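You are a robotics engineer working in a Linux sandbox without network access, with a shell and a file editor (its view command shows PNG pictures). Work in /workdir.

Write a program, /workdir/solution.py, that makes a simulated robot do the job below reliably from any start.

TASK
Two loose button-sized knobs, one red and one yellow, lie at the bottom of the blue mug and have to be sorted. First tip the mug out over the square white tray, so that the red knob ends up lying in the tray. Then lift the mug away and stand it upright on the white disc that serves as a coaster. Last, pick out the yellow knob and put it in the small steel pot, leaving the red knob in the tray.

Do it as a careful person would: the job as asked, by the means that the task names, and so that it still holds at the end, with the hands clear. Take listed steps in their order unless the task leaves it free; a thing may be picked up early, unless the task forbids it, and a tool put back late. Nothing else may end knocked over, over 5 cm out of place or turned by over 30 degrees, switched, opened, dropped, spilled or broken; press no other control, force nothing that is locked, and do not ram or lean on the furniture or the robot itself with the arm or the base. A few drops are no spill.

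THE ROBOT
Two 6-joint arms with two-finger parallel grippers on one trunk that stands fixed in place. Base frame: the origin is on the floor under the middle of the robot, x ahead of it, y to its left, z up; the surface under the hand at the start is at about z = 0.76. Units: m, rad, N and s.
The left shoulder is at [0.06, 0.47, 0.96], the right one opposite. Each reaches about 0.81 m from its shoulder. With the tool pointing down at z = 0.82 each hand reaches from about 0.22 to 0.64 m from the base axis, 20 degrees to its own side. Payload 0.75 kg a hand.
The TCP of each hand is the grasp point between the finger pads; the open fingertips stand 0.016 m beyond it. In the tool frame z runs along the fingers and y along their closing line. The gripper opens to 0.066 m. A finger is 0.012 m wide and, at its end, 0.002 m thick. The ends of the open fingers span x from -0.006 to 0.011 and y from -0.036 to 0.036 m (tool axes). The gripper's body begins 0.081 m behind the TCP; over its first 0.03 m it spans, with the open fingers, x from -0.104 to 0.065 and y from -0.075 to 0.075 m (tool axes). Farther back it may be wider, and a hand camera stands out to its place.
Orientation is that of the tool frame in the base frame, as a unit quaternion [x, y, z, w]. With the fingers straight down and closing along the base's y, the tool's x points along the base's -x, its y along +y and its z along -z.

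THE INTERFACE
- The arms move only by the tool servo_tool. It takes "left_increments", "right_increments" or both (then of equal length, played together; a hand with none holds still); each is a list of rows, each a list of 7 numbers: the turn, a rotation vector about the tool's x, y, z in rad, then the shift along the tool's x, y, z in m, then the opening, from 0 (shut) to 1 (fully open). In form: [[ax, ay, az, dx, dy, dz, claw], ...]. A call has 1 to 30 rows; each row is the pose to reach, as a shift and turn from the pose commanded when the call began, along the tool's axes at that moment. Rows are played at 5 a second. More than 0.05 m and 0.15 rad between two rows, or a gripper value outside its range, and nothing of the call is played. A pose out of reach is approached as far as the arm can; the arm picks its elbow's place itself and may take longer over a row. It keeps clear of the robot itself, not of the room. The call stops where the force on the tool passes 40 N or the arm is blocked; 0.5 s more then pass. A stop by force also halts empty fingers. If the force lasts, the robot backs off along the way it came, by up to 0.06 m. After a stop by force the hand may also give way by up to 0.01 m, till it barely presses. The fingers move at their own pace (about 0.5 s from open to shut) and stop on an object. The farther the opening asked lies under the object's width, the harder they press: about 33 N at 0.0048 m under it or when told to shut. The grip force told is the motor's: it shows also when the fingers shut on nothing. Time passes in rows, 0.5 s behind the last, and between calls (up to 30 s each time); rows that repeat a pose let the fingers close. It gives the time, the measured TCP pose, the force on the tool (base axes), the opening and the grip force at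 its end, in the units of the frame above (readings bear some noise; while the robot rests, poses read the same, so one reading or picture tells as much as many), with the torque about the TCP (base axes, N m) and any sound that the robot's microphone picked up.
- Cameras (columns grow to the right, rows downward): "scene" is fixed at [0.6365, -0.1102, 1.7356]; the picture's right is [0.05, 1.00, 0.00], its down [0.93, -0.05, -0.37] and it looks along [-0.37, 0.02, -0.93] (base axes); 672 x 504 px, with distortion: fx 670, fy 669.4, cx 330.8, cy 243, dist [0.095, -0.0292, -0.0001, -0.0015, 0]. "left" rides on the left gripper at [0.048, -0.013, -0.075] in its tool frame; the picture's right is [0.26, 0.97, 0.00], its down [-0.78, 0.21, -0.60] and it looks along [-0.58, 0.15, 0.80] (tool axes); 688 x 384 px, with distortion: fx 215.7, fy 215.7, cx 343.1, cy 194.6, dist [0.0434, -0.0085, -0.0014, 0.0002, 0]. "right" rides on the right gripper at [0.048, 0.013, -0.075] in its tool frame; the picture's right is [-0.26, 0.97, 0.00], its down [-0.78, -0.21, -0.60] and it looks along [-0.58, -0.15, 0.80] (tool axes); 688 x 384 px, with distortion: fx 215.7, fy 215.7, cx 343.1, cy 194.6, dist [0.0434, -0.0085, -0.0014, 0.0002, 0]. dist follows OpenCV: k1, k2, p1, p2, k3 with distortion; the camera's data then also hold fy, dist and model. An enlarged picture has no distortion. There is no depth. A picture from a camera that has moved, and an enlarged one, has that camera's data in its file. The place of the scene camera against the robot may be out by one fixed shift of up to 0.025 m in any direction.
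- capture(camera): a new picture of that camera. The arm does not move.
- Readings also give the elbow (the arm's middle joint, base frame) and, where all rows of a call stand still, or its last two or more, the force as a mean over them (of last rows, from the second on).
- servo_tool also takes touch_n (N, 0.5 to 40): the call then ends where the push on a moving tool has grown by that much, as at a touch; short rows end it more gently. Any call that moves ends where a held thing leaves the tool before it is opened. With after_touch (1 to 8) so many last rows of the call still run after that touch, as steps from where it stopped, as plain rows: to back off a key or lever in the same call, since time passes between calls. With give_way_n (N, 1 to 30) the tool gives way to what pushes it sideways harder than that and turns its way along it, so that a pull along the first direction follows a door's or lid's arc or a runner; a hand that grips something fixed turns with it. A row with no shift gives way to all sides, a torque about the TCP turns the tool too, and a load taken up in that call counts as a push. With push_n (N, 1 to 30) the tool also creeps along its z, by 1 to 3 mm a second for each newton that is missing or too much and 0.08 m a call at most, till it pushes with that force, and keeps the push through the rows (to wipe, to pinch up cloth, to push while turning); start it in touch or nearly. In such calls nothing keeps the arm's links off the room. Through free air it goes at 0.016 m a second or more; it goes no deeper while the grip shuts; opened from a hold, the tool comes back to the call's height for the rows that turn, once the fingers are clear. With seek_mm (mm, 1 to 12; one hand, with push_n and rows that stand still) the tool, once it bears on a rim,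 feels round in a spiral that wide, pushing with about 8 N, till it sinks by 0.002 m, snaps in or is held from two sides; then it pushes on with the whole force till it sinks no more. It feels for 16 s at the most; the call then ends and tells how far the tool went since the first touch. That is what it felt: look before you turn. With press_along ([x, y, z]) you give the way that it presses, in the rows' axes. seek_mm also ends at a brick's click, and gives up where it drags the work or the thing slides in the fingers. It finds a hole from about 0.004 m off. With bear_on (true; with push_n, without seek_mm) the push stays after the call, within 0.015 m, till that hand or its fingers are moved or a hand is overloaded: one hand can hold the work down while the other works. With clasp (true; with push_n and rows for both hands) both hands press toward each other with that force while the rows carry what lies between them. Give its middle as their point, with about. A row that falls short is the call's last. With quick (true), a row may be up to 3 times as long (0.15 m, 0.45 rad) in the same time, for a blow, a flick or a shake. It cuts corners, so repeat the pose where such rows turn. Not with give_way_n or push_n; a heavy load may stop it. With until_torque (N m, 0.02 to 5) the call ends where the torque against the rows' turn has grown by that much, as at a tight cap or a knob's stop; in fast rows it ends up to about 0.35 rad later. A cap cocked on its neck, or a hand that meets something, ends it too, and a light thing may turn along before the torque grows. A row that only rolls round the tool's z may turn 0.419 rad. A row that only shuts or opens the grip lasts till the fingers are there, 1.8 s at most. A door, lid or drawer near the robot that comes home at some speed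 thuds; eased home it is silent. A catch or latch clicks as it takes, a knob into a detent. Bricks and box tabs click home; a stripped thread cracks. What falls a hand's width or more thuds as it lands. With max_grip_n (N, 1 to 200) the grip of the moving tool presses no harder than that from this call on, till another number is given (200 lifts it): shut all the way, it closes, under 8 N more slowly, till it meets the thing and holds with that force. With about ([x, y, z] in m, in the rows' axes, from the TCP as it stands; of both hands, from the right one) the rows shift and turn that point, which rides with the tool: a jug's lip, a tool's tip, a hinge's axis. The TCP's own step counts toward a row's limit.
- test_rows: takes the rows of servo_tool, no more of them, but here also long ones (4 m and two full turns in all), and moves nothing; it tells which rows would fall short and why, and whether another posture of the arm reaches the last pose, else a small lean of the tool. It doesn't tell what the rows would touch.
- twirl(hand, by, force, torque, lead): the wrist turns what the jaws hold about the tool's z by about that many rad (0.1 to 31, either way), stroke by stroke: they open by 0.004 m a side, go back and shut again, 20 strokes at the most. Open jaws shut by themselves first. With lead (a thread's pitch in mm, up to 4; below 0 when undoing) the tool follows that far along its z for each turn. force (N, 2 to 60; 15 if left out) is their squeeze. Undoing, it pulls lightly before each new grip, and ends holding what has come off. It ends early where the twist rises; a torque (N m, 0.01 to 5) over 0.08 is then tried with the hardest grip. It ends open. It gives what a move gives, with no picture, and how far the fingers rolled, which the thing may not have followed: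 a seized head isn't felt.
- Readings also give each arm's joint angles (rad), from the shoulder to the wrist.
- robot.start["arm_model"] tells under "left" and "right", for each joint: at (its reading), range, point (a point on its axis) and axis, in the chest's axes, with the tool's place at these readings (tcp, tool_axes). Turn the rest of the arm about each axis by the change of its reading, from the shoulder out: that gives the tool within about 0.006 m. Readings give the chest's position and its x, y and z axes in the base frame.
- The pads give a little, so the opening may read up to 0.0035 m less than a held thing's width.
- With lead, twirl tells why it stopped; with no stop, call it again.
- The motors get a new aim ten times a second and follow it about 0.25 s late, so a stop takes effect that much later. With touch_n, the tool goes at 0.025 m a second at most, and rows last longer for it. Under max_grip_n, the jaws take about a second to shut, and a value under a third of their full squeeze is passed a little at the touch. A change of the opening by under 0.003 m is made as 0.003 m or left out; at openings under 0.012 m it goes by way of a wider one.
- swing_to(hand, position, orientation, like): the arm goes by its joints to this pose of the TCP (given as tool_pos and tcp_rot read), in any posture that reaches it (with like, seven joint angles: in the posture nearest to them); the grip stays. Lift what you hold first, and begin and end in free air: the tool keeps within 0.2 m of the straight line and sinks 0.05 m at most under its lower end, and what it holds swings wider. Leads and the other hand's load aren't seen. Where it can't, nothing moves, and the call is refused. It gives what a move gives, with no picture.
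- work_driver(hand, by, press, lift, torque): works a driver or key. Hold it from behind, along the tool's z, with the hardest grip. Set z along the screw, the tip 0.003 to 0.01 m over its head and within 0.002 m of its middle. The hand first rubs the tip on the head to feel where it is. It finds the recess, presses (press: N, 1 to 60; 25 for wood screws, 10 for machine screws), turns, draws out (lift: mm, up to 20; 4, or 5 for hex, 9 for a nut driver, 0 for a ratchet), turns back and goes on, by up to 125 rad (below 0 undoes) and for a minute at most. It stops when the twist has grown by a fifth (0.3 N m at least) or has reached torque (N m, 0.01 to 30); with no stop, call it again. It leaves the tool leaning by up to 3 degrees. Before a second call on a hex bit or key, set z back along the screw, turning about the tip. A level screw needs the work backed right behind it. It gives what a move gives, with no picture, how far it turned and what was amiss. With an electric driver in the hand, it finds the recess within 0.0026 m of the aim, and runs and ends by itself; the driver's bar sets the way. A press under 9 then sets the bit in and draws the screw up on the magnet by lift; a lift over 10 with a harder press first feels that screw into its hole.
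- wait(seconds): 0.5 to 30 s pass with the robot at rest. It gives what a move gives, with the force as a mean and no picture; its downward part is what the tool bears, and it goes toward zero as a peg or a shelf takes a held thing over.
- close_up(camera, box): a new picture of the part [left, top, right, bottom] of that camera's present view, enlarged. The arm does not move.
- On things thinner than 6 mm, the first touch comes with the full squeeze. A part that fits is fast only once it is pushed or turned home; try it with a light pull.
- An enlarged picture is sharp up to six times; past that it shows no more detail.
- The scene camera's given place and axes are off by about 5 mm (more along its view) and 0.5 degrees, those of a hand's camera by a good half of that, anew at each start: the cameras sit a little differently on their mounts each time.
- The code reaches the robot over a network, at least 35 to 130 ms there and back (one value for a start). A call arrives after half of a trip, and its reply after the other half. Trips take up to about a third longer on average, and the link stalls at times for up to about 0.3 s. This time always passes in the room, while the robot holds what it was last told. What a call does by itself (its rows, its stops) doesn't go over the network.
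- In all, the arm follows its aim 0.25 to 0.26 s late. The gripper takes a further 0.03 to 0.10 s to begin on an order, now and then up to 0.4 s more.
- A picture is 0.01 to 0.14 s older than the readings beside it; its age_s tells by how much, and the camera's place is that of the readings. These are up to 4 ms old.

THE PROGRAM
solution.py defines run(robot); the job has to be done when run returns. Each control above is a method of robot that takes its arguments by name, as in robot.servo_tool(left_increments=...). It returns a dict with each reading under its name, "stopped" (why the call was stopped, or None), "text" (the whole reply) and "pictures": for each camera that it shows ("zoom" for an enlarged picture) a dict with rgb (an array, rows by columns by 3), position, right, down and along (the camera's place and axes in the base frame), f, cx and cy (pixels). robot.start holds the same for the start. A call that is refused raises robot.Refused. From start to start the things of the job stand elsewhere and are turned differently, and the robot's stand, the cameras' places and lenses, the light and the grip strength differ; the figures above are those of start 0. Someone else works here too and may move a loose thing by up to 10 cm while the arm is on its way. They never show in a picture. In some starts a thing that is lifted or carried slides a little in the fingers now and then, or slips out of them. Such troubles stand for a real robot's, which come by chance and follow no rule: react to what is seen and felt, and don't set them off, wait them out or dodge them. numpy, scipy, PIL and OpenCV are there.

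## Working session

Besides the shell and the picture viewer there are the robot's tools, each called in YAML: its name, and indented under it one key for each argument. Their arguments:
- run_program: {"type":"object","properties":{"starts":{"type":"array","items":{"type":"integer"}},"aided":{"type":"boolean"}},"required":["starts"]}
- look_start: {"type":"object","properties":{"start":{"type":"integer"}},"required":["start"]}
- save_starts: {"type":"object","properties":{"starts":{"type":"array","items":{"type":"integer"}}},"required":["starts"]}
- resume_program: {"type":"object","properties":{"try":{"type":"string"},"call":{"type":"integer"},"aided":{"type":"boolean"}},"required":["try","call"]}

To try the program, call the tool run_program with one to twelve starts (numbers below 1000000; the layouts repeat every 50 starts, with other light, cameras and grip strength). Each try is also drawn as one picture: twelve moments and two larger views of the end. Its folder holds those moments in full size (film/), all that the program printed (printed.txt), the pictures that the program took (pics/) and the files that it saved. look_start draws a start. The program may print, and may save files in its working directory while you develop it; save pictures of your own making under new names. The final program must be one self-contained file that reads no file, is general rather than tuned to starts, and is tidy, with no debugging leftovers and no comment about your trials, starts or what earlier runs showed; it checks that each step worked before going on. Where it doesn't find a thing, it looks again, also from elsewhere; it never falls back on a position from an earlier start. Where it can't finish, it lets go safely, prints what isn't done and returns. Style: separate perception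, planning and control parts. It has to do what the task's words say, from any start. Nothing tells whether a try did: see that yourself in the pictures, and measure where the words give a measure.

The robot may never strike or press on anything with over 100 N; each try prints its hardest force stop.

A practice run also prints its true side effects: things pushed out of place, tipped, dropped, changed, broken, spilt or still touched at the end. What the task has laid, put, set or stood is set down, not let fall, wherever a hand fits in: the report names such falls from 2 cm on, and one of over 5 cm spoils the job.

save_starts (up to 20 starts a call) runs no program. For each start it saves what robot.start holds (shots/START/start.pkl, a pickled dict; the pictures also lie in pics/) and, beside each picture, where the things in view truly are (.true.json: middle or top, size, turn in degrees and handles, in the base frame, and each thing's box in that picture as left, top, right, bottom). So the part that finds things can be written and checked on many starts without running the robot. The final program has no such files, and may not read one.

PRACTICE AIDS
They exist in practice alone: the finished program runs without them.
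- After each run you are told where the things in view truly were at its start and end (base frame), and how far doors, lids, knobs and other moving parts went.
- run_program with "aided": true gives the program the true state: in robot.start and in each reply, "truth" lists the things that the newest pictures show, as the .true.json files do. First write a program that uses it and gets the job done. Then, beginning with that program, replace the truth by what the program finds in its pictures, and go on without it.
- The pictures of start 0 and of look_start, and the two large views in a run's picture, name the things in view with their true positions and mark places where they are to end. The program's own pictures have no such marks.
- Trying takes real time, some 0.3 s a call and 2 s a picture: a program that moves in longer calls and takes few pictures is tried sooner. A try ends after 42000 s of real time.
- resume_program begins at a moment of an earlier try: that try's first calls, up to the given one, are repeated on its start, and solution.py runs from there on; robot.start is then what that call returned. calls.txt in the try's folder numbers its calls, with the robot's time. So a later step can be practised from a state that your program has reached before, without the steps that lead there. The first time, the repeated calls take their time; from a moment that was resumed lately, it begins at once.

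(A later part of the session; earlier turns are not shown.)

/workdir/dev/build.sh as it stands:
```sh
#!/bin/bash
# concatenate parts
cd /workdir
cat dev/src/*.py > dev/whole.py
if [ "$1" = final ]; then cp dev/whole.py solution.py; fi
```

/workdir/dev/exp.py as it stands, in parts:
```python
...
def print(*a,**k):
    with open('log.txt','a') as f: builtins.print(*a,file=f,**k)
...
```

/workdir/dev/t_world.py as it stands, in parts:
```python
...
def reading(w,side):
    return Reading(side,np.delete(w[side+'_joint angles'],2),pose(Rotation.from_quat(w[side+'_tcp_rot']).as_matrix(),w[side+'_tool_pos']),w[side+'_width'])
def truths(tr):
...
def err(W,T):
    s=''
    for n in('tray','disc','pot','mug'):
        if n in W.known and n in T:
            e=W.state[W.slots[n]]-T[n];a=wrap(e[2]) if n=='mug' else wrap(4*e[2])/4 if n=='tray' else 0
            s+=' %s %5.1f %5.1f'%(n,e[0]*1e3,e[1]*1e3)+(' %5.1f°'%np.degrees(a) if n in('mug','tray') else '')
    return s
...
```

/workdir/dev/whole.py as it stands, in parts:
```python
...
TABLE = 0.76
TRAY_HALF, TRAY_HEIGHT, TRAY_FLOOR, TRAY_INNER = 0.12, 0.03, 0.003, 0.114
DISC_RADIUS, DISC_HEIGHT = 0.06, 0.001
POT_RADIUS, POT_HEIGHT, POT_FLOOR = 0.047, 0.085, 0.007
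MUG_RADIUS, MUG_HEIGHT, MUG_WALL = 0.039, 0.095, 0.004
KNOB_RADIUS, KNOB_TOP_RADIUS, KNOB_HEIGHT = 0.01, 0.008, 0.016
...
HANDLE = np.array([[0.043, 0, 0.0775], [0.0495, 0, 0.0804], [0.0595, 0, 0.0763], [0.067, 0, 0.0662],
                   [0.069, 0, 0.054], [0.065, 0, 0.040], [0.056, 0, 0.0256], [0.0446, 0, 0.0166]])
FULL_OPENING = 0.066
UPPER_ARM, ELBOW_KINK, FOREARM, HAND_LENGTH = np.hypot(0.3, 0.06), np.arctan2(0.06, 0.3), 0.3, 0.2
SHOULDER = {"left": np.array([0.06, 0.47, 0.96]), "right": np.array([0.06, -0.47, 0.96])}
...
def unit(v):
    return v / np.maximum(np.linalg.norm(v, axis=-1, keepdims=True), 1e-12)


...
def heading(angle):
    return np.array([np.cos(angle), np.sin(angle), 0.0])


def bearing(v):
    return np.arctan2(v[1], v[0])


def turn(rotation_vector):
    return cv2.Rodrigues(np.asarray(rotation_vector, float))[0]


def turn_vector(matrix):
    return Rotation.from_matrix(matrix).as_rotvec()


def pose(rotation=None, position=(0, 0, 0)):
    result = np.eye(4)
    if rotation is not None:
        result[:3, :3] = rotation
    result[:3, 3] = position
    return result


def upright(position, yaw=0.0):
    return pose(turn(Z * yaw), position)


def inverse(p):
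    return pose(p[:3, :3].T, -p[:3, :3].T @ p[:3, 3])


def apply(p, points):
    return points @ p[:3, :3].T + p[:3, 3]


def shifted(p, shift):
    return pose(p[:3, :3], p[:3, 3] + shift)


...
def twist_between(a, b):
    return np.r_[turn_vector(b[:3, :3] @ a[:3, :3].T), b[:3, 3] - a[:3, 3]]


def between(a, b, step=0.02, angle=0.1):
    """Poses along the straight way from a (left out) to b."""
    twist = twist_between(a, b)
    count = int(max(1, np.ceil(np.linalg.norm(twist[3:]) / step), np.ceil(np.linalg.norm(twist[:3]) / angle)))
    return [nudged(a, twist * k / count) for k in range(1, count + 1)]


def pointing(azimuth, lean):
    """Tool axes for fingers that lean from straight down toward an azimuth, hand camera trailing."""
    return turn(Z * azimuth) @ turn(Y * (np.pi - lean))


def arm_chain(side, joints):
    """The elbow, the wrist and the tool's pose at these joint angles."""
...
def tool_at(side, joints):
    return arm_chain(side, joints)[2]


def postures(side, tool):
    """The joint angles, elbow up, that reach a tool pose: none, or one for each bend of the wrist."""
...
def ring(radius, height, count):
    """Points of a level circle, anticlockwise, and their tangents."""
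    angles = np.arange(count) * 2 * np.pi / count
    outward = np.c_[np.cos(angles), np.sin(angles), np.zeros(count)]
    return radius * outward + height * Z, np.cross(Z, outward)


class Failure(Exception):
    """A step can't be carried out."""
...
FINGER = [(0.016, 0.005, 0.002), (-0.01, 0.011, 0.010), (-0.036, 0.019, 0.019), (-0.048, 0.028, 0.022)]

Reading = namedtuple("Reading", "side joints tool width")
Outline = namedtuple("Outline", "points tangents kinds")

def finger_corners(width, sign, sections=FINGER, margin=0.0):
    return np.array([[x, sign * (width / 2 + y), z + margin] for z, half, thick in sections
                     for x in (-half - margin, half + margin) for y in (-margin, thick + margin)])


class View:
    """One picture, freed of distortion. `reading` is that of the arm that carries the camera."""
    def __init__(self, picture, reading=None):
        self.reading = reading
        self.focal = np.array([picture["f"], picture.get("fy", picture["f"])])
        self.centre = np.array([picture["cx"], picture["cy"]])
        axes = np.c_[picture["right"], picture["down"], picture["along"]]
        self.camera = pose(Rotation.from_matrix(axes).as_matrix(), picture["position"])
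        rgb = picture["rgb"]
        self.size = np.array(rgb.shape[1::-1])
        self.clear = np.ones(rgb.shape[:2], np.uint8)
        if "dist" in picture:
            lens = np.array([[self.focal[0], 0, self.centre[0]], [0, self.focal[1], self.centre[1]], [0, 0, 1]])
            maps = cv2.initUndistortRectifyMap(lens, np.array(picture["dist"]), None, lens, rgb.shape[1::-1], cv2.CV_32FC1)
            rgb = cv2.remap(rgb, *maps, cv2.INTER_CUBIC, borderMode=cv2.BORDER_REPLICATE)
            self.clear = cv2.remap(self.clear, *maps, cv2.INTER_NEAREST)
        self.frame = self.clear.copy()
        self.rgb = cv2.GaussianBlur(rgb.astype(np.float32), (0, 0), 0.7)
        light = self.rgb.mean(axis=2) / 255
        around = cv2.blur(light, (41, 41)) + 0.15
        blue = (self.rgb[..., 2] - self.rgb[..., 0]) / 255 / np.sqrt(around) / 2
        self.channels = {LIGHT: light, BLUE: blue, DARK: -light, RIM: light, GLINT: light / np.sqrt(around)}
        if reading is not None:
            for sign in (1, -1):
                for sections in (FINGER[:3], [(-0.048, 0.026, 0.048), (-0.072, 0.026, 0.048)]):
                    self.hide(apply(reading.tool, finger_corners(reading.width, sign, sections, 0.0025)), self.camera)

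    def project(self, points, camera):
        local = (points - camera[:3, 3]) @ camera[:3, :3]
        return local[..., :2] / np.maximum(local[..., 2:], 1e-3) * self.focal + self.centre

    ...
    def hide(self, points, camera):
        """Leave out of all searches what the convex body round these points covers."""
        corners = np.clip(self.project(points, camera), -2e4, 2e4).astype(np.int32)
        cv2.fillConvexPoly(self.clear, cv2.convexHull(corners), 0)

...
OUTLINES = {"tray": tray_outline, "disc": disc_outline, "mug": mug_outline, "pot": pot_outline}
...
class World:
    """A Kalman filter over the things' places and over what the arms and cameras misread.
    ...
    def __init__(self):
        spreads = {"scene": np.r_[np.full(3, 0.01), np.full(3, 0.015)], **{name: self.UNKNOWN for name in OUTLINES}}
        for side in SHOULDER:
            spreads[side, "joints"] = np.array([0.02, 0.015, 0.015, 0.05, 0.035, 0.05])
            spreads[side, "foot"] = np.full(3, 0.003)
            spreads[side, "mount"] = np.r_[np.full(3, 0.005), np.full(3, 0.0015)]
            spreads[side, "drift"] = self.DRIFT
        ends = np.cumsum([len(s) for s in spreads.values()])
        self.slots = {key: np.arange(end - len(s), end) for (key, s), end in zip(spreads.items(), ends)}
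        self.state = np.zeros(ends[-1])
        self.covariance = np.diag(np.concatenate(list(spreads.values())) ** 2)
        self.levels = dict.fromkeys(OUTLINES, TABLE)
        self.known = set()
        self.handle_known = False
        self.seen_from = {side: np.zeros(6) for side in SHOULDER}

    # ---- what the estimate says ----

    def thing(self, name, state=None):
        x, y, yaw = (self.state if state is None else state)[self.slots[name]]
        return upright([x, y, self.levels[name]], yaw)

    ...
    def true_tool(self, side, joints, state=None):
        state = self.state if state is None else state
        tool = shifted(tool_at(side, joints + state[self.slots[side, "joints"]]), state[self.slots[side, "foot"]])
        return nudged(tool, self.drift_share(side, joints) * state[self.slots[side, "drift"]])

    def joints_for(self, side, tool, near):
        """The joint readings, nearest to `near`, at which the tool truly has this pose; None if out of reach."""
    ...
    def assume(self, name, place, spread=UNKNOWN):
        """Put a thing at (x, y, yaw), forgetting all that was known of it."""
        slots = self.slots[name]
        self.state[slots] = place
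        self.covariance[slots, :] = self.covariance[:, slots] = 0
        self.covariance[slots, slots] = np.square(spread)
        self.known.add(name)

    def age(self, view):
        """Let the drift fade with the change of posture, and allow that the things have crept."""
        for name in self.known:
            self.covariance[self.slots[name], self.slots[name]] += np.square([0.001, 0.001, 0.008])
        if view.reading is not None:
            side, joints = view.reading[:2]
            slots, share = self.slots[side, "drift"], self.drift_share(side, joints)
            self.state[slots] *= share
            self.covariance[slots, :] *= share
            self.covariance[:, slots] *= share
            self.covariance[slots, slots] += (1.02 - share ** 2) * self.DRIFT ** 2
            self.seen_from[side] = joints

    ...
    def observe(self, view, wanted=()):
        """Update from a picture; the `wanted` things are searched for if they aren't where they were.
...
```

```bash
cd /workdir
cat > dev/src/c_plan.py <<'EOF'
# ======================================================================================
# Planning: the room as obstacles, ways through it, grips and places
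# ======================================================================================

# Joint ranges, a little inside the true ones and away from a straight elbow or wrist.
LOWEST = np.array([-2.9, -1.7, 0.42, -2.9, 0.3, -2.9])
HIGHEST = np.array([2.9, 1.15, 2.95, 2.9, 2.1, 2.9])
# The devices behind the things, and the robot's own platform.
DEVICE_TOP, PLATFORM_FRONT, PLATFORM_TOP = 0.838, 0.19, 0.835
RIM_DEPTH, RIM_OPENING = 0.02, 0.034

Obstacle = namedtuple("Obstacle", "top distance")
Grip = namedtuple("Grip", "tool opening")


def lattice(low, high, spacing=0.015):
    """Points on the surface of a box."""
    axes = [np.linspace(a, b, int(np.ceil((b - a) / spacing)) + 1) for a, b in zip(low, high)]
    points = np.array(list(itertools.product(*axes)))
    return points[(np.isclose(points, low) | np.isclose(points, high)).any(axis=1)]


# Finger rail, hand camera, the bracket opposite it, and the housing, in the tool's frame.
HAND_PARTS = [lattice((-0.037, -0.075, -0.118), (0.031, 0.075, -0.098)), lattice((0.034, -0.027, -0.105), (0.063, 0.027, -0.078)),
              lattice((-0.12, -0.023, -0.15), (-0.04, 0.023, -0.103)), lattice((-0.035, -0.032, -0.17), (0.03, 0.032, -0.12))]
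MUG_POINTS = np.vstack([ring(MUG_RADIUS, height, 20)[0] for height in np.linspace(0, MUG_HEIGHT, 5)] + [np.zeros((1, 3))]
                       + [HANDLE + [0.005, s * 0.008, 0] for s in (1, -1)])


def finger_points(width):
    levels = np.linspace(FINGER[0][0], FINGER[-1][0], 11)
    table = np.array(FINGER[::-1]).T
    sections = [(z, np.interp(z, table[0], table[1]), np.interp(z, table[0], table[2])) for z in levels] + FINGER_ROOT
    return np.vstack([finger_corners(width, sign, sections) for sign in (1, -1)])


def hand_points(width, load=None):
    """The hand, and the points of what it holds, in the tool's frame."""
    return np.vstack([finger_points(width), *HAND_PARTS] + ([] if load is None else [load]))


def round_obstacle(centre, radius, top):
    return Obstacle(top, lambda p: np.hypot(*(p[:, :2] - centre[:2]).T) - radius)


class Room:
    """The obstacles as they stand now: shapes on the table, each up to its top."""

    def __init__(self, world, without=(), knobs=()):
        self.world = world
        tray = inverse(world.thing("tray"))
        wall = (TRAY_HALF + TRAY_INNER) / 2

        def from_tray_middle(points):
            return np.abs(apply(tray, points)[:, :2]).max(axis=1)

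        self.from_tray_middle = from_tray_middle
        self.floors = [Obstacle(TABLE, lambda p: -np.ones(len(p))), Obstacle(TABLE + TRAY_FLOOR, lambda p: from_tray_middle(p) - wall)]
        self.obstacles = [Obstacle(TABLE + TRAY_HEIGHT, lambda p: np.abs(from_tray_middle(p) - wall) - (TRAY_HALF - wall)),
                          Obstacle(DEVICE_TOP, lambda p: world.free_span[1] - p[:, 0]),
                          Obstacle(PLATFORM_TOP, lambda p: p[:, 0] - PLATFORM_FRONT)]
        if "pot" not in without:
            self.obstacles.append(round_obstacle(world.place("pot"), POT_RADIUS + 0.001, TABLE + POT_HEIGHT))
        if "mug" in world.known and "mug" not in without:
            mug = world.thing("mug")
            self.obstacles += [round_obstacle(mug[:3, 3], MUG_RADIUS, mug[2, 3] + MUG_HEIGHT),
                               round_obstacle(apply(mug, 0.055 * X), 0.021, mug[2, 3] + 0.087)]
        self.obstacles += [round_obstacle(knob.centre, KNOB_RADIUS + 0.002, knob.centre[2] + KNOB_RADIUS) for knob in knobs]

    def level(self, point):
        """The height of the surface under a point."""
        return TABLE + TRAY_FLOOR * (self.from_tray_middle(point[None])[0] < TRAY_HALF)

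    @staticmethod
    def spheres(side, tool, points):
        """Centres and radii that cover the hand's points, the wrist and the forearm."""
        options = postures(side, tool)
        wrist = tool[:3, 3] - HAND_LENGTH * tool[:3, 2]
        elbow = arm_chain(side, options[0])[0] if options else wrist
        arm = wrist + np.linspace(0, 0.6, 7)[:, None] * (elbow - wrist)
        return np.vstack([apply(tool, points), arm]), np.r_[np.zeros(len(points)), np.full(len(arm), 0.04)]

    def gap(self, centres, radii=0.0):
        """The least distance of spheres from the obstacles; the floors don't count."""
        gaps = []
        for top, distance in self.obstacles:
            beside, above = distance(centres), centres[:, 2] - top
            gaps.append((np.hypot(beside.clip(0), above.clip(0)) + np.maximum(beside, above).clip(None, 0) - radii).min())
        return min(gaps)

    def clearance(self, side, tool, points):
        return self.gap(*self.spheres(side, tool, points))

    def lowest(self, side, tool, points, margin):
        """The lowest height of the tool at which everything stays `margin` away from obstacles and floors."""
        centres, radii = self.spheres(side, tool, points)
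        rise = -np.inf
        for top, distance in self.floors + self.obstacles:
            square = (radii + margin) ** 2 - distance(centres).clip(0) ** 2
            rise = np.max((top + np.sqrt(square.clip(0)) - centres[:, 2])[square > 0], initial=rise)
        return tool[2, 3] + rise

    def raised(self, side, path, points, margin, slope=0.012):
        """The path, lifted where it comes too near anything, with ramps before and behind."""
        heights = np.array([max(tool[2, 3], self.lowest(side, tool, points, margin)) for tool in path])
        rises = heights - [tool[2, 3] for tool in path]
        index = np.arange(len(path))
        rises = (rises - slope * (np.abs(index[:, None] - index) - 1).clip(0)).max(axis=1)
        return [shifted(tool, rise * Z) for tool, rise in zip(path, rises)]


def within_limits(joints):
    return joints is not None and bool(((joints > LOWEST) & (joints < HIGHEST)).all())


def posture(world, side, tool):
    """The joint readings for a true pose of the tool, with the wrist bent the usual way; None if out of reach."""
    options = postures(side, tool)
    joints = world.joints_for(side, tool, options[0]) if options else None
    return joints if within_limits(joints) else None


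def strain(joints):
    """A measure that rises from 0 as the joints come near their limits."""
    return np.square((1 - np.minimum(joints - LOWEST, HIGHEST - joints) / 0.5).clip(0)).sum()


def track(world, side, path):
    """The postures along a path; None if it leaves the arm's reach or a joint would have to jump."""
    result = []
    for tool in path:
        result.append(posture(world, side, tool))
        if result[-1] is None or np.abs(result[-1] - result[-2:][0]).max() > 0.7:
            return None
    return result


def transit(room, side, start, goal, points, margin):
    """A way between two poses, led by the joints and lifted over what stands between; None if there is none."""
    world = room.world
    ends = [world.joints_for(side, tool, options[0]) for tool in (start, goal) for options in [postures(side, tool)] if options]
    if len(ends) < 2 or ends[0] is None or ends[1] is None:
        return None
    count = int(max(2, np.abs(ends[1] - ends[0]).max() / 0.13, np.linalg.norm((goal - start)[:3, 3]) / 0.02))
    path = []
    for share in np.linspace(0, 1, count + 1):
        tool = world.true_tool(side, ends[0] + share * (ends[1] - ends[0]))
        tool[2, 3] = start[2, 3] + share * (goal - start)[2, 3]
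        path.append(tool)
    path = room.raised(side, path, points, margin) + [goal]
    return path if all(postures(side, tool) for tool in path) and track(world, side, path[3:]) else None


def backed(tool, distance):
    return shifted(tool, -distance * tool[:3, 2])


def vantages(world, side, target, distance):
    """Poses from which the hand's camera has a clear view of a point, the steepest first."""
    outward = bearing(target - SHOULDER[side])
    for lean, swerve in itertools.product((-0.15, 0.1, 0.35, 0.6), (0, 0.7, -0.7)):
        axes = pointing(outward + swerve, lean)
        tool = pose(axes, target - axes @ (np.array([0.048, 0, -0.075]) + distance * unit(np.array([-0.2, 0, 1]))))
        joints = posture(world, side, tool)
        if joints is not None and joints[2] > LOWEST[2] + 0.15:
            yield tool


def rim_grips():
    """Upright pinches of the mug's wall, away from the handle: their azimuth and the tool in the mug's frame."""
    for azimuth, sign in itertools.product(np.radians(np.arange(60, 301, 15)), (1, -1)):
        outward = heading(azimuth)
        axes = np.c_[np.cross(sign * outward, -Z), sign * outward, -Z]
        yield azimuth, pose(axes, (MUG_RADIUS - 0.0025) * outward + (MUG_HEIGHT - RIM_DEPTH) * Z)


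def rim_grip_cost(room, side, mug, grip, above=0.07):
    """How awkward it is to take or leave the mug so; infinite if it can't be done."""
    tool = mug @ grip
    joints = [posture(room.world, side, backed(tool, distance)) for distance in (0, above)]
    gap = room.clearance(side, tool, hand_points(RIM_OPENING)) if joints[0] is not None and joints[1] is not None else 0
    return strain(joints[1]) + 3 * max(0, 1 - gap / 0.025) ** 2 if gap > 0.004 else np.inf


def ranked(options):
    """From pairs of cost and choice, the possible choices, the cheapest first."""
    return [choice for cost, choice in sorted(options, key=lambda option: option[0]) if np.isfinite(cost)]


def plan_rim_grips(room, side):
    """Ways to take the standing mug, the best first."""
    mug = room.world.thing("mug")
    return ranked((rim_grip_cost(room, side, mug, grip) + 0.3 * np.cos(azimuth), (azimuth, grip)) for azimuth, grip in rim_grips())


def plan_handover(room):
    """A free spot, in the tray or beside it, where the right hand can leave the mug and the left can take it."""
    world, options = room.world, []
    foot = ring(MUG_RADIUS, 0, 20)[0]
    for x, y in itertools.product(np.arange(0.28, 0.46, 0.01), np.arange(-0.12, 0.14, 0.01)):
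        spot = np.array([x, y, room.level(np.array([x, y, 0]))])
        gap = min(room.gap(spot + foot), np.hypot(*(spot - world.place("disc"))[:2]) - DISC_RADIUS - MUG_RADIUS)
        if gap > 0.012 and (spot[2] > TABLE or x > world.free_span[0] + MUG_RADIUS):
            reach = np.array([np.hypot(*(spot - shoulder)[:2]) for shoulder in SHOULDER.values()])
            options.append((np.square((reach - [0.5, 0.52]).clip(0) / 0.05).sum() + np.square(max(0, 0.045 - gap) / 0.015), spot))
    return ranked(options)[:1]


def plan_set_down(room, side, start, grip, spot):
    """A low way to stand the held mug on a spot: the path to above it, and the tool's last pose."""
    points, options = hand_points(MUG_WALL, apply(inverse(grip), MUG_POINTS)), []
    for yaw in np.arange(24) * np.pi / 12:
        mug = upright(spot, yaw)
        gap = room.gap(apply(mug, MUG_POINTS))
        cost = rim_grip_cost(room, side, mug, grip, 0.05) + 3 * max(0, 1 - gap / 0.025) ** 2 if gap > 0.004 else np.inf
        options.append((cost + 0.15 * np.linalg.norm(twist_between(start, mug @ grip)[:3]), (cost, mug @ grip)))
    ways = []
    for cost, tool in ranked(options)[:10]:
        path = transit(room, side, start, backed(tool, 0.03), points, 0.02)
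        if path:
            ways.append((cost + 0.01 * len(path) + 20 * max(step[2, 3] - tool[2, 3] for step in path), (path, tool)))
    return ranked(ways)[0] if ways else None


def tipped(azimuth, grip, direction, tilt, lip):
    """The tool's pose with the mug's pinched side uppermost, its foot toward `direction` and its lip at a point."""
    axes = turn(Z * direction) @ turn(-Y * tilt) @ turn(-Z * azimuth)
    return pose(axes, lip - axes @ (MUG_HEIGHT * Z - MUG_RADIUS * heading(azimuth))) @ grip


def plan_tipping(room, side, start, azimuth, grip, steepest):
    """A way to tip the held mug out low over the tray, in three parts: into line, up to level, and beyond."""
    world, points = room.world, hand_points(MUG_WALL, apply(inverse(grip), MUG_POINTS))
    tray, pouring, level, margin = world.thing("tray"), np.radians(106), np.radians(96), 0.011

    def low(direction, tilt, lip, margin):
        tool = tipped(azimuth, grip, direction, tilt, lip)
        for _ in range(2):
            tool[2, 3] = room.lowest(side, tool, points, margin)
        return tool

    options = []
    for u, v, direction in itertools.product(*[np.linspace(-0.06, 0.06, 7)] * 2, np.radians(np.arange(-180, 180, 10))):
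        lip = apply(tray, np.array([u, v, 0.05]))
        if np.cos(direction - bearing(lip - SHOULDER[side])) < 0:
            continue
        tool = tipped(azimuth, grip, direction, pouring, lip)
        joints = posture(world, side, tool)
        if joints is not None:
            height = low(direction, pouring, lip, margin)[2, 3] - tool[2, 3]
            # The knobs shoot on beyond the lip; they should come down in the middle of the tray.
            miss = np.hypot(*(lip - 0.045 * heading(direction) - tray[:3, 3])[:2])
            options.append((height / 0.01 + (miss / 0.035) ** 2 + strain(joints), (direction, lip)))
    for direction, lip in ranked(options)[:60]:
        beyond = [low(direction, tilt, lip, margin) for tilt in np.arange(level, steepest, 0.035)]
        wrists = [backed(tool, HAND_LENGTH)[:3, 3] for tool in (start, beyond[0])]
        tilting = []
        for share in np.linspace(0, 1, 25):
            tool = tipped(azimuth, grip, direction, share * level, lip)
            tool[:2, 3] = (wrists[0] + share * (wrists[1] - wrists[0]) + HAND_LENGTH * tool[:3, 2])[:2]
            tool[2, 3] = room.lowest(side, tool, points, 0.028 - 0.012 * share ** 4)
            tilting.append(tool)
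        tilting = room.raised(side, tilting, points, 0.016)
        if track(world, side, tilting + beyond):
            lining_up = transit(room, side, start, tilting[0], points, 0.02)
            if lining_up:
                return lining_up, tilting, beyond
    return None


EOF
python3 - <<'EOF'
s=open('/workdir/dev/src/b_view.py').read()
s=s.replace('''
Reading = namedtuple(''','''FINGER_ROOT = [(-0.05, 0.026, 0.048), (-0.072, 0.026, 0.048)]

Reading = namedtuple(''')
s=s.replace("for sections in (FINGER[:3], [(-0.048, 0.026, 0.048), (-0.072, 0.026, 0.048)]):","for sections in (FINGER[:3], FINGER_ROOT):")
s=s.replace('''        corners = np.clip(self.project(points, camera), -2e4, 2e4).astype(np.int32)
        cv2.fillConvexPoly(self.clear, cv2.convexHull(corners), 0)''','''        ahead = (points - camera[:3, 3]) @ camera[:3, 2] > 0.002
        if ahead.sum() > 2:
            corners = np.clip(self.project(points[ahead], camera), -2e4, 2e4).astype(np.int32)
            cv2.fillConvexPoly(self.clear, cv2.convexHull(corners), 0)''')
s=s.replace('''        self.handle_known = False
        self.seen_from''','''        self.handle_known = False
        # From where to where in x the table is known to be there and free of devices.
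        self.free_span = [np.inf, -np.inf]
        self.seen_from''')
s=s.replace('''    def age(self, view):''','''    def widen_free_span(self):
        """Where things stand, the table is free."""
        for name in self.known:
            x = apply(self.thing(name), OUTLINES[name](Z).points)[:, 0]
            self.free_span = [min(self.free_span[0], x.min()), max(self.free_span[1], x.max() + 0.005)]

    def age(self, view):''')
open('/workdir/dev/src/b_view.py','w').write(s)
EOF
cat > dev/src/d_control.py <<'EOF'
# ======================================================================================
# Control: the hands and the cameras
# ======================================================================================

def reading_of(reply, side):
    tool = pose(Rotation.from_quat(reply[side + "_tcp_rot"]).as_matrix(), reply[side + "_tool_pos"])
    return Reading(side, np.delete(reply[side + "_joint angles"], 2), tool, reply[side + "_width"])


class Hand:
    """One arm. Its methods take true poses and make up for the sag and friction of the soft joints."""

    def __init__(self, robot, world, side):
        self.robot, self.world, self.side = robot, world, side
        self.reading = reading_of(robot.start, side)
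        self.aim = self.reading.tool
        self.opening = 1.0
        # The way each joint last moved, and what it has lagged beyond the expected drag.
        self.sense, self.trim = np.zeros(6), np.zeros(6)
        # The points of what it holds, in the tool's frame, and whether that is heavy.
        self.load, self.laden = None, False

    @property
    def tool(self):
        return self.world.true_tool(self.side, self.reading.joints)

    @property
    def points(self):
        return hand_points(self.reading.width, self.load)

    def bodies(self):
        """The arm's parts, each as points round a convex body."""
        elbow, wrist, _ = arm_chain(self.side, self.reading.joints)
        ball = lattice(np.full(3, -0.04), np.full(3, 0.04), 0.08)
        parts = [finger_points(self.reading.width), *HAND_PARTS]
        return ([apply(self.tool, part + 0.008 * unit(part - part.mean(axis=0))) for part in parts]
                + [np.vstack([a + ball, b + ball]) for a, b in ((SHOULDER[self.side], elbow), (elbow, wrist))])

    def command_for(self, joints):
        """What the arm has to be told so that it comes to rest at these readings."""
        _, wrist, tool = arm_chain(self.side, joints)
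        lever = np.hypot(*((wrist + tool[:3, 3]) / 2 - SHOULDER[self.side])[:2]) * (1 + 0.2 * self.laden)
        sag = np.array([0, -0.053 * lever, -0.0066 * (1 + self.laden), 0, 0, 0])
        friction = np.array([0.001, 0.04 * lever, 0.008, 0.002, 0.003, 0.002])
        return tool_at(self.side, joints + sag + friction * self.sense + self.trim)

    def play(self, aims, **options):
        """Send poses, as the arm reads them, to the robot. Tells whether it went all the way."""
        for first in range(0, len(aims), 30):
            steps = [inverse(self.aim) @ aim for aim in aims[first:first + 30]]
            rows = [[*turn_vector(step[:3, :3]).tolist(), *step[:3, 3].tolist(), self.opening] for step in steps]
            reply = self.robot.servo_tool(**{self.side + "_increments": rows}, **options)
            self.reading, self.aim = reading_of(reply, self.side), self.aim @ steps[-1]
            if reply["stopped"] or "out of reach" in reply["text"]:
                self.aim, self.trim = self.reading.tool, np.zeros(6)
                return False
        return True

    def follow(self, path, step=0.03, angle=0.14):
        """Move along straight lines through true poses, by at most `step` and `angle` a row."""
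        joints = turning_point = self.reading.joints
        aims, last = [self.aim], self.tool
        for goal in path:
            for tool in between(last, goal, step, angle):
                joints = self.world.joints_for(self.side, tool, joints)
                if joints is None:
                    return False
                moves = np.abs(joints - turning_point) > 0.003
                self.sense = np.where(moves, np.sign(joints - turning_point), self.sense)
                turning_point = np.where(moves, joints, turning_point)
                aims += between(aims[-1], self.command_for(joints), 0.045, 0.145)
            last = goal
        return self.play(aims[1:] + aims[-1:])

    def settle(self, goal, within, tries=5):
        """Correct what lag is left till the tool is at the goal. For free air only."""
        for _ in range(tries):
            error = twist_between(self.tool, goal)
            if np.linalg.norm(error[3:]) < within and np.linalg.norm(error[:3]) < 0.03:
                return True
            joints = self.world.joints_for(self.side, goal, self.reading.joints)
            if joints is None:
                return False
            self.trim = (self.trim + 0.6 * (joints - self.reading.joints)).clip(-0.025, 0.025)
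            if not self.follow([goal]):
                return False
        return np.linalg.norm((self.tool - goal)[:3, 3]) < within + 0.004

    def relax(self):
        """Stop pressing on whatever the hand has met."""
        self.sense = np.zeros(6)
        aim = self.command_for(self.reading.joints)
        self.play(between(self.aim, aim, 0.045, 0.145))

    def grip(self, width):
        """Open or shut the fingers to a width; returns the width they come to."""
        self.opening = float(np.clip(width / FULL_OPENING, 0, 1))
        self.play([self.aim] * 3)
        return self.reading.width


class Cameras:
    """Takes pictures and blanks out the arms in them."""

    def __init__(self, robot, world, hands):
        self.robot, self.world, self.hands = robot, world, hands

    def view(self, name, box=None):
        if box is None:
            picture = self.robot.capture(camera=name)["pictures"][name]
        else:
            picture = self.robot.close_up(camera=name, box=box)["pictures"]["zoom"]
        view = View(picture, self.hands[name].reading if name in self.hands else None)
        camera = self.world.camera(view)
        for side, hand in self.hands.items():
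            for body in ([] if side == name else hand.bodies()) + ([] if hand.load is None else [apply(hand.tool, hand.load)]):
                view.hide(body, camera)
        return view

    def look(self, name, *wanted):
        """Update the world from a new picture; returns the names of what it showed."""
        return self.world.observe(self.view(name), wanted)


EOF
cat > dev/src/e_job.py <<'EOF'
# ======================================================================================
# The job
# ======================================================================================

class Job:
    """The steps of the job. Each looks before it acts and checks what came of it."""

    def __init__(self, robot):
        self.robot, self.world = robot, World()
        self.hands = {side: Hand(robot, self.world, side) for side in SHOULDER}
        self.left, self.right = self.hands["left"], self.hands["right"]
        self.cameras = Cameras(robot, self.world, self.hands)

    # ---- moving and looking ----

    @staticmethod
    def lookout(side, x=0.23, y=0.32, z=1.17, lean=0.2, inward=0.3):
        """A pose high on a hand's own side, from which its camera overlooks the table."""
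        sign = np.sign(SHOULDER[side][1])
        return pose(pointing(-sign * inward, lean), [x, sign * y, z])

    def travel(self, hand, goal):
        path = transit(Room(self.world), hand.side, hand.tool, goal, hand.points, 0.025)
        return path is not None and hand.follow(path, step=0.04)

    def park(self, hand):
        hand.opening = 1.0
        return self.travel(hand, self.lookout(hand.side))

    def survey(self):
        """Find all four things, from as many places as it takes."""
        for hand in self.hands.values():
            hand.follow([self.lookout(hand.side)], step=0.04)
        for place in (None, (0.26, 0.2, 1.12, 0.15, 0.0), (0.3, 0.36, 1.08, 0.0, 0.6), (0.22, 0.25, 1.2, 0.35, -0.2)):
            for name in ("scene", "right", "left"):
                if place and name in self.hands:
                    self.hands[name].follow([self.lookout(name, *place)], step=0.04)
                self.cameras.look(name, *(set(OUTLINES) - self.world.known))
            if place and self.world.known == set(OUTLINES):
                self.world.widen_free_span()
                return
        raise Failure("not found: " + ", ".join(sorted(set(OUTLINES) - self.world.known)))

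    def locate(self, hand, name, distance=0.3):
        """Bring a thing before a hand's camera, looking from elsewhere if it isn't where it was."""
        needed = {name, "handle"} if name == "mug" else {name}
        for attempt in range(6):
            target = self.world.place(name) + 0.04 * Z
            options = list(vantages(self.world, hand.side, target, distance + 0.04 * attempt))
            if options and self.travel(hand, options[attempt % len(options)]) and needed <= self.cameras.look(hand.side, name):
                if np.hypot(*(self.world.place(name) - target)[:2]) < 0.04:
                    return
            elif not any(name in self.cameras.look(other, name) for other in ("scene", *self.hands) if other != hand.side):
                continue
        raise Failure("the %s can't be found" % name)

    # ---- the mug ----

    def take_mug(self, hand, suits=None):
        """Pinch the mug's wall and lift it a little. Returns the pinch's azimuth and the tool in the mug's frame."""
        for _ in range(4):
            hand.opening = 1.0
            self.locate(hand, "mug")
            self.world.widen_free_span()
            room = Room(self.world, without=["mug"])
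            options = (option for option in plan_rim_grips(room, hand.side) if suits is None or suits(room, *option))
            azimuth, grip = next(options, (None, None))
            if grip is None:
                raise Failure("the mug can't be reached")
            planned = self.world.thing("mug")
            if not self.close_in(hand, grip, planned):
                continue
            tool = self.world.thing("mug") @ grip
            hand.follow([tool], step=0.012)
            hand.settle(tool, 0.003, tries=2)
            if 0.002 < hand.grip(0) < 0.009:
                self.world.known.discard("mug")
                hand.load, hand.laden = apply(inverse(grip), MUG_POINTS), True
                hand.follow([backed(tool, 0.03)], step=0.008)
                if hand.reading.width > 0.002:
                    return azimuth, grip
            self.let_go(hand, tool @ inverse(grip))
        raise Failure("the mug can't be gripped")

    def close_in(self, hand, grip, planned):
        """Come down to just over the mug's rim, watching that it stays where it was."""
        hand.opening = RIM_OPENING / FULL_OPENING
        for height in (0.075, 0.05):
            goal = backed(self.world.thing("mug") @ grip, height)
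            if not ((self.travel(hand, goal) if height > 0.06 else hand.follow([goal])) and hand.settle(goal, 0.004)):
                return False
            seen = self.cameras.look(hand.side)
            shift = twist_between(planned, self.world.thing("mug"))
            if "mug" not in seen and height < 0.06 or np.linalg.norm(shift[3:]) > 0.02 or abs(shift[2]) > 0.3:
                return False
        goal = backed(self.world.thing("mug") @ grip, 0.05)
        return hand.follow([goal]) and hand.settle(goal, 0.0025)

    def let_go(self, hand, mug):
        """Open the fingers and rise out of the mug, which is taken to stand at the given pose."""
        hand.grip(RIM_OPENING)
        hand.load, hand.laden = None, False
        self.world.levels["mug"] = Room(self.world).level(mug[:3, 3])
        self.world.assume("mug", [*mug[:2, 3], bearing(mug[:3, 0])], [0.006, 0.006, 0.15])
        hand.follow([backed(hand.tool, 0.065)], step=0.015)

    def stand_mug(self, hand, grip, spot):
        """Carry the mug low to a spot and set it down there."""
        way = plan_set_down(Room(self.world), hand.side, hand.tool, grip, spot)
        if way is None:
            raise Failure("there is no way to set the mug down")
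        path, tool = way
        hand.follow(path, step=0.02, angle=0.1)
        hand.settle(path[-1], 0.003)
        hand.follow([backed(tool, 0.01)], step=0.007)
        hand.follow([backed(tool, -0.008)], step=0.004)
        hand.relax()
        self.let_go(hand, hand.tool @ inverse(grip))

    def bring_mug(self):
        """The right hand passes the mug to where the left can reach it."""
        _, grip = self.take_mug(self.right)
        for name in ("scene", "left"):
            self.cameras.look(name, "tray")
        self.stand_mug(self.right, grip, plan_handover(Room(self.world))[0])
        self.park(self.right)

    def tip_mug(self):
        hand, steepest = self.left, np.radians(120)

        def suits(room, azimuth, grip):
            return plan_tipping(room, hand.side, backed(self.world.thing("mug") @ grip, 0.03), azimuth, grip, steepest)

        azimuth, grip = self.take_mug(hand, suits)
        lining_up, tilting, beyond = plan_tipping(Room(self.world), hand.side, hand.tool, azimuth, grip, steepest)
        hand.follow(lining_up, step=0.02, angle=0.1)
        hand.follow(tilting, step=0.02, angle=0.08)
        hand.settle(tilting[-1], 0.004)
        hand.follow(beyond[:8], angle=0.012)
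        hand.follow(beyond[8:], angle=0.03)
        self.robot.wait(seconds=1.0)
        hand.follow([shifted(tool, 0.015 * Z) for tool in (tilting + beyond)[::-1]], step=0.02, angle=0.08)
        return grip


EOF
dev/build.sh
cat > dev/wrap.py <<'EOF'
"""dev-only logging wrapper round the robot and the job"""
import sys,pickle,builtins,time,traceback,functools; sys.path.insert(0,'/workdir/dev')
import whole
from whole import *
from t_world import truths,err
np.set_printoptions(precision=3,suppress=True,linewidth=200)
def log(*a):
    with open('log.txt','a') as f: builtins.print(*a,file=f)
class Spy:
    def __init__(s,robot): s.r=robot;s.start=robot.start;s.n=0;s.t=0;s.truth=None;s.Refused=robot.Refused
    def __getattr__(s,name):
        f=getattr(s.r,name)
        def call(**k):
            r=f(**k);s.n+=1;s.t=r.get('time',s.t)
            if name in('capture','close_up'): s.truth=r.get('truth')
            else:
                extra=[l[:230] for l in r['text'].split('\n') if not l.startswith(('left_','right_','chest','time','right joints allow','left joints allow','stops so far'))]
                if extra or r['stopped']: log('   !! #%d t=%.1f'%(s.n,s.t),r['stopped'],extra)
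            return r
        return call
def brief(truth):
    o=''
    for t in truth or []:
        if 'centre' in t and t['name'] in('mug','spare knob'): o+=' | %s %.3f %.3f %.3f t%d y%d'%(t['name'][-4:],*t['centre'],t['tilt'],t['yaw'])
    return o
def instrument(robot,keep=False):
    spy=Spy(robot);views=[]
    def wrapm(cls,name,after):
        f=getattr(cls,name)
        @functools.wraps(f)
        def g(self,*a,**k):
            t0=time.process_time()
            if cls is whole.Job: log('> %s #%d t=%.1f'%(name,spy.n,spy.t),*[getattr(x,'side',x) for x in a if isinstance(x,(str,whole.Hand))])
            r=f(self,*a,**k)
            if after: after(self,a,k,r,time.process_time()-t0)
            return r
        setattr(cls,name,g)
    for n,f in list(vars(whole.Job).items()):
        if callable(f) and not isinstance(f,staticmethod) and not n.startswith('_') and n not in('travel',): wrapm(whole.Job,n,None)
    def moved(h,goal,tag,r):
        e=twist_between(goal,h.tool)
        log('   %s %s #%d %s at'%(h.side[0],tag,spy.n,'' if r else 'FAILED'),goal[:3,3],'err',(e[3:]*1e3).round(1),'%.1f°'%np.degrees(np.linalg.norm(e[:3])),'q',h.reading.joints.round(1),'w %.1f'%(h.reading.width*1e3))
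    depth=[0];st=whole.Hand.settle
    def settle(h,goal,*a,**k):
        depth[0]+=1;n=spy.n;r=st(h,goal,*a,**k);depth[0]-=1
        if spy.n>n: moved(h,goal,'settle x%d'%(spy.n-n),r)
        return r
    whole.Hand.settle=settle
    wrapm(whole.Hand,'follow',lambda h,a,k,r,dt: depth[0] or moved(h,a[0][-1],'follow',r))
    wrapm(whole.Hand,'grip',lambda h,a,k,r,dt: log('   grip %.3f -> %.4f'%(a[0],r)))
    def looked(W,a,k,r,dt):
        v=a[0];log('   look #%d'%spy.n,v.reading.side if v.reading else 'scene',list(a[1]) if len(a)>1 else '','->',','.join(sorted(r)),'|',err(W,truths(spy.truth or [])),brief(spy.truth))
    wrapm(whole.World,'observe',looked)
    return spy
EOF
cat > solution.py <<'EOF'
import sys; sys.path.insert(0,'/workdir/dev')
from wrap import *
def run(robot):
    robot=instrument(robot);J=Job(robot)
    try:
        J.survey()
        J.locate(J.left,'pot');J.park(J.left)
        J.bring_mug()
        grip=J.tip_mug()
        for n in('scene','right'): J.cameras.look(n,'disc')
        J.stand_mug(J.left,grip,J.world.place('disc')+0.001*Z)
        J.left.opening=1.0
        J.locate(J.left,'mug')
        J.locate(J.left,'tray',0.36)
        data=[]
        def shot(box):
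            v=J.cameras.view('left',box);data.append((v,J.world.camera(v),J.world.thing('tray'),robot.truth))
        shot([172,0,516,250])
        ks=[t for t in robot.truth if t['name']=='spare knob']
        for k in ks:
            for d in (0.17,):
                o=list(vantages(J.world,'left',np.array(k['centre']),d))
                if o and J.travel(J.left,o[0]): J.cameras.look('left');shot([230,30,460,200])
        pickle.dump(data,open('knobs.pkl','wb'))
    except Exception: log(traceback.format_exc())
EOF
```

```text
(no output)
```

run_program:
  starts: [3]
  aided: true

```text
start 3: the program ran to its end; ended at 95 s after 60 calls; force stops 0; side effects: none; picture: runs/013_start3/film.png
truly, at the start (base frame, m): mug middle [0.444, -0.315, 0.807], turned 145.0 degrees; badge tub middle [0.355, -0.048, 0.775], turned 87.0 degrees; spare knob middle [0.468, -0.331, 0.775], turned 145.0 degrees; badge tub top [0.355, -0.048, 0.763], turned 87.0 degrees; blank disc middle [0.43, 0.241, 0.761], turned -89.0 degrees; spare knob middle [0.45, -0.319, 0.775], turned 145.0 degrees; cleaning pot middle [0.273, 0.147, 0.803], turned -177.0 degrees; cassette recorder stop key middle [0.53, 0.093, 0.819], slid to -0.0 (shut 0.0, open 0.003); cassette recorder forward key middle [0.53, 0.124, 0.819], slid to -0.0 (shut 0.0, open 0.003); mixer second channel fader middle [0.554, -0.069, 0.829], slid to 0.0 (shut 0.0, open 0.066); cassette recorder rewind key middle [0.53, 0.155, 0.819], slid to -0.0 (shut 0.0, open 0.003); mixer third channel fader middle [0.554, -0.123, 0.829], slid to 0.0 (shut 0.0, open 0.066); mixer first channel fader middle [0.587, -0.015, 0.829], slid to 0.033 (shut 0.0, open 0.066); cassette recorder play key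 middle [0.53, 0.186, 0.819], slid to -0.0 (shut 0.0, open 0.003); cassette recorder level knob middle [0.583, 0.099, 0.825], turned to 135.0 degrees (shut 0.0, open 270.0); cassette recorder record key middle [0.53, 0.217, 0.819], slid to -0.0 (shut 0.0, open 0.003)
truly, at the end (base frame, m): mug middle [0.313, 0.006, 0.811], turned 139.0 degrees; badge tub middle [0.355, -0.048, 0.775], turned 87.0 degrees; spare knob middle [0.335, -0.013, 0.779], turned 139.0 degrees; badge tub top [0.355, -0.048, 0.763], turned 87.0 degrees; blank disc middle [0.43, 0.241, 0.761], turned -89.0 degrees; spare knob middle [0.319, 0.001, 0.779], turned 139.0 degrees; cleaning pot middle [0.273, 0.147, 0.803], turned -177.0 degrees; cassette recorder record key middle [0.53, 0.217, 0.819], slid to -0.0 (shut 0.0, open 0.003); cassette recorder play key middle [0.53, 0.186, 0.819], slid to -0.0 (shut 0.0, open 0.003); cell tester lid middle [0.553, 0.34, 0.82], turned to -0.0 degrees (shut 0.0, open 100.0); cell tester test key middle [0.532, 0.292, 0.799], slid to -0.0 (shut 0.0, open 0.003); cassette recorder rewind key middle [0.53, 0.155, 0.819], slid to -0.0 (shut 0.0, open 0.003); cassette recorder forward key middle [0.53, 0.124, 0.819], slid to -0.0 (shut 0.0, open 0.003); cassette recorder stop key middle [0.53, 0.093, 0.819], slid to -0.0 (shut 0.0, open 0.003); cell tester middle [0.55, 0.31, 0.778], turned -90.0 degrees; cassette recorder level knob middle [0.583, 0.099, 0.825], turned to 135.0 degrees (shut 0.0, open 270.0)
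truly, parts that move: cassette recorder stop key slides from 0 (shut) to 3 (open) mm: -0 at the start, -0 to -0 on the way, -0 at the end; cassette recorder forward key slides from 0 (shut) to 3 (open) mm: -0 at the start, -0 to -0 on the way, -0 at the end; mixer second channel fader slides from 0 (shut) to 66 (open) mm: 0 at the start, 0 to 0 on the way, 0 at the end; cassette recorder rewind key slides from 0 (shut) to 3 (open) mm: -0 at the start, -0 to -0 on the way, -0 at the end; mixer third channel fader slides from 0 (shut) to 66 (open) mm: 0 at the start, 0 to 0 on the way, 0 at the end; mixer first channel fader slides from 0 (shut) to 66 (open) mm: 33 at the start, 33 to 33 on the way, 33 at the end; cassette recorder play key slides from 0 (shut) to 3 (open) mm: -0 at the start, -0 to -0 on the way, -0 at the end; cassette recorder level knob turns from 0 (shut) to 270 (open) degrees: 135 at the start, 135 to 135 on the way, 135 at the end
```

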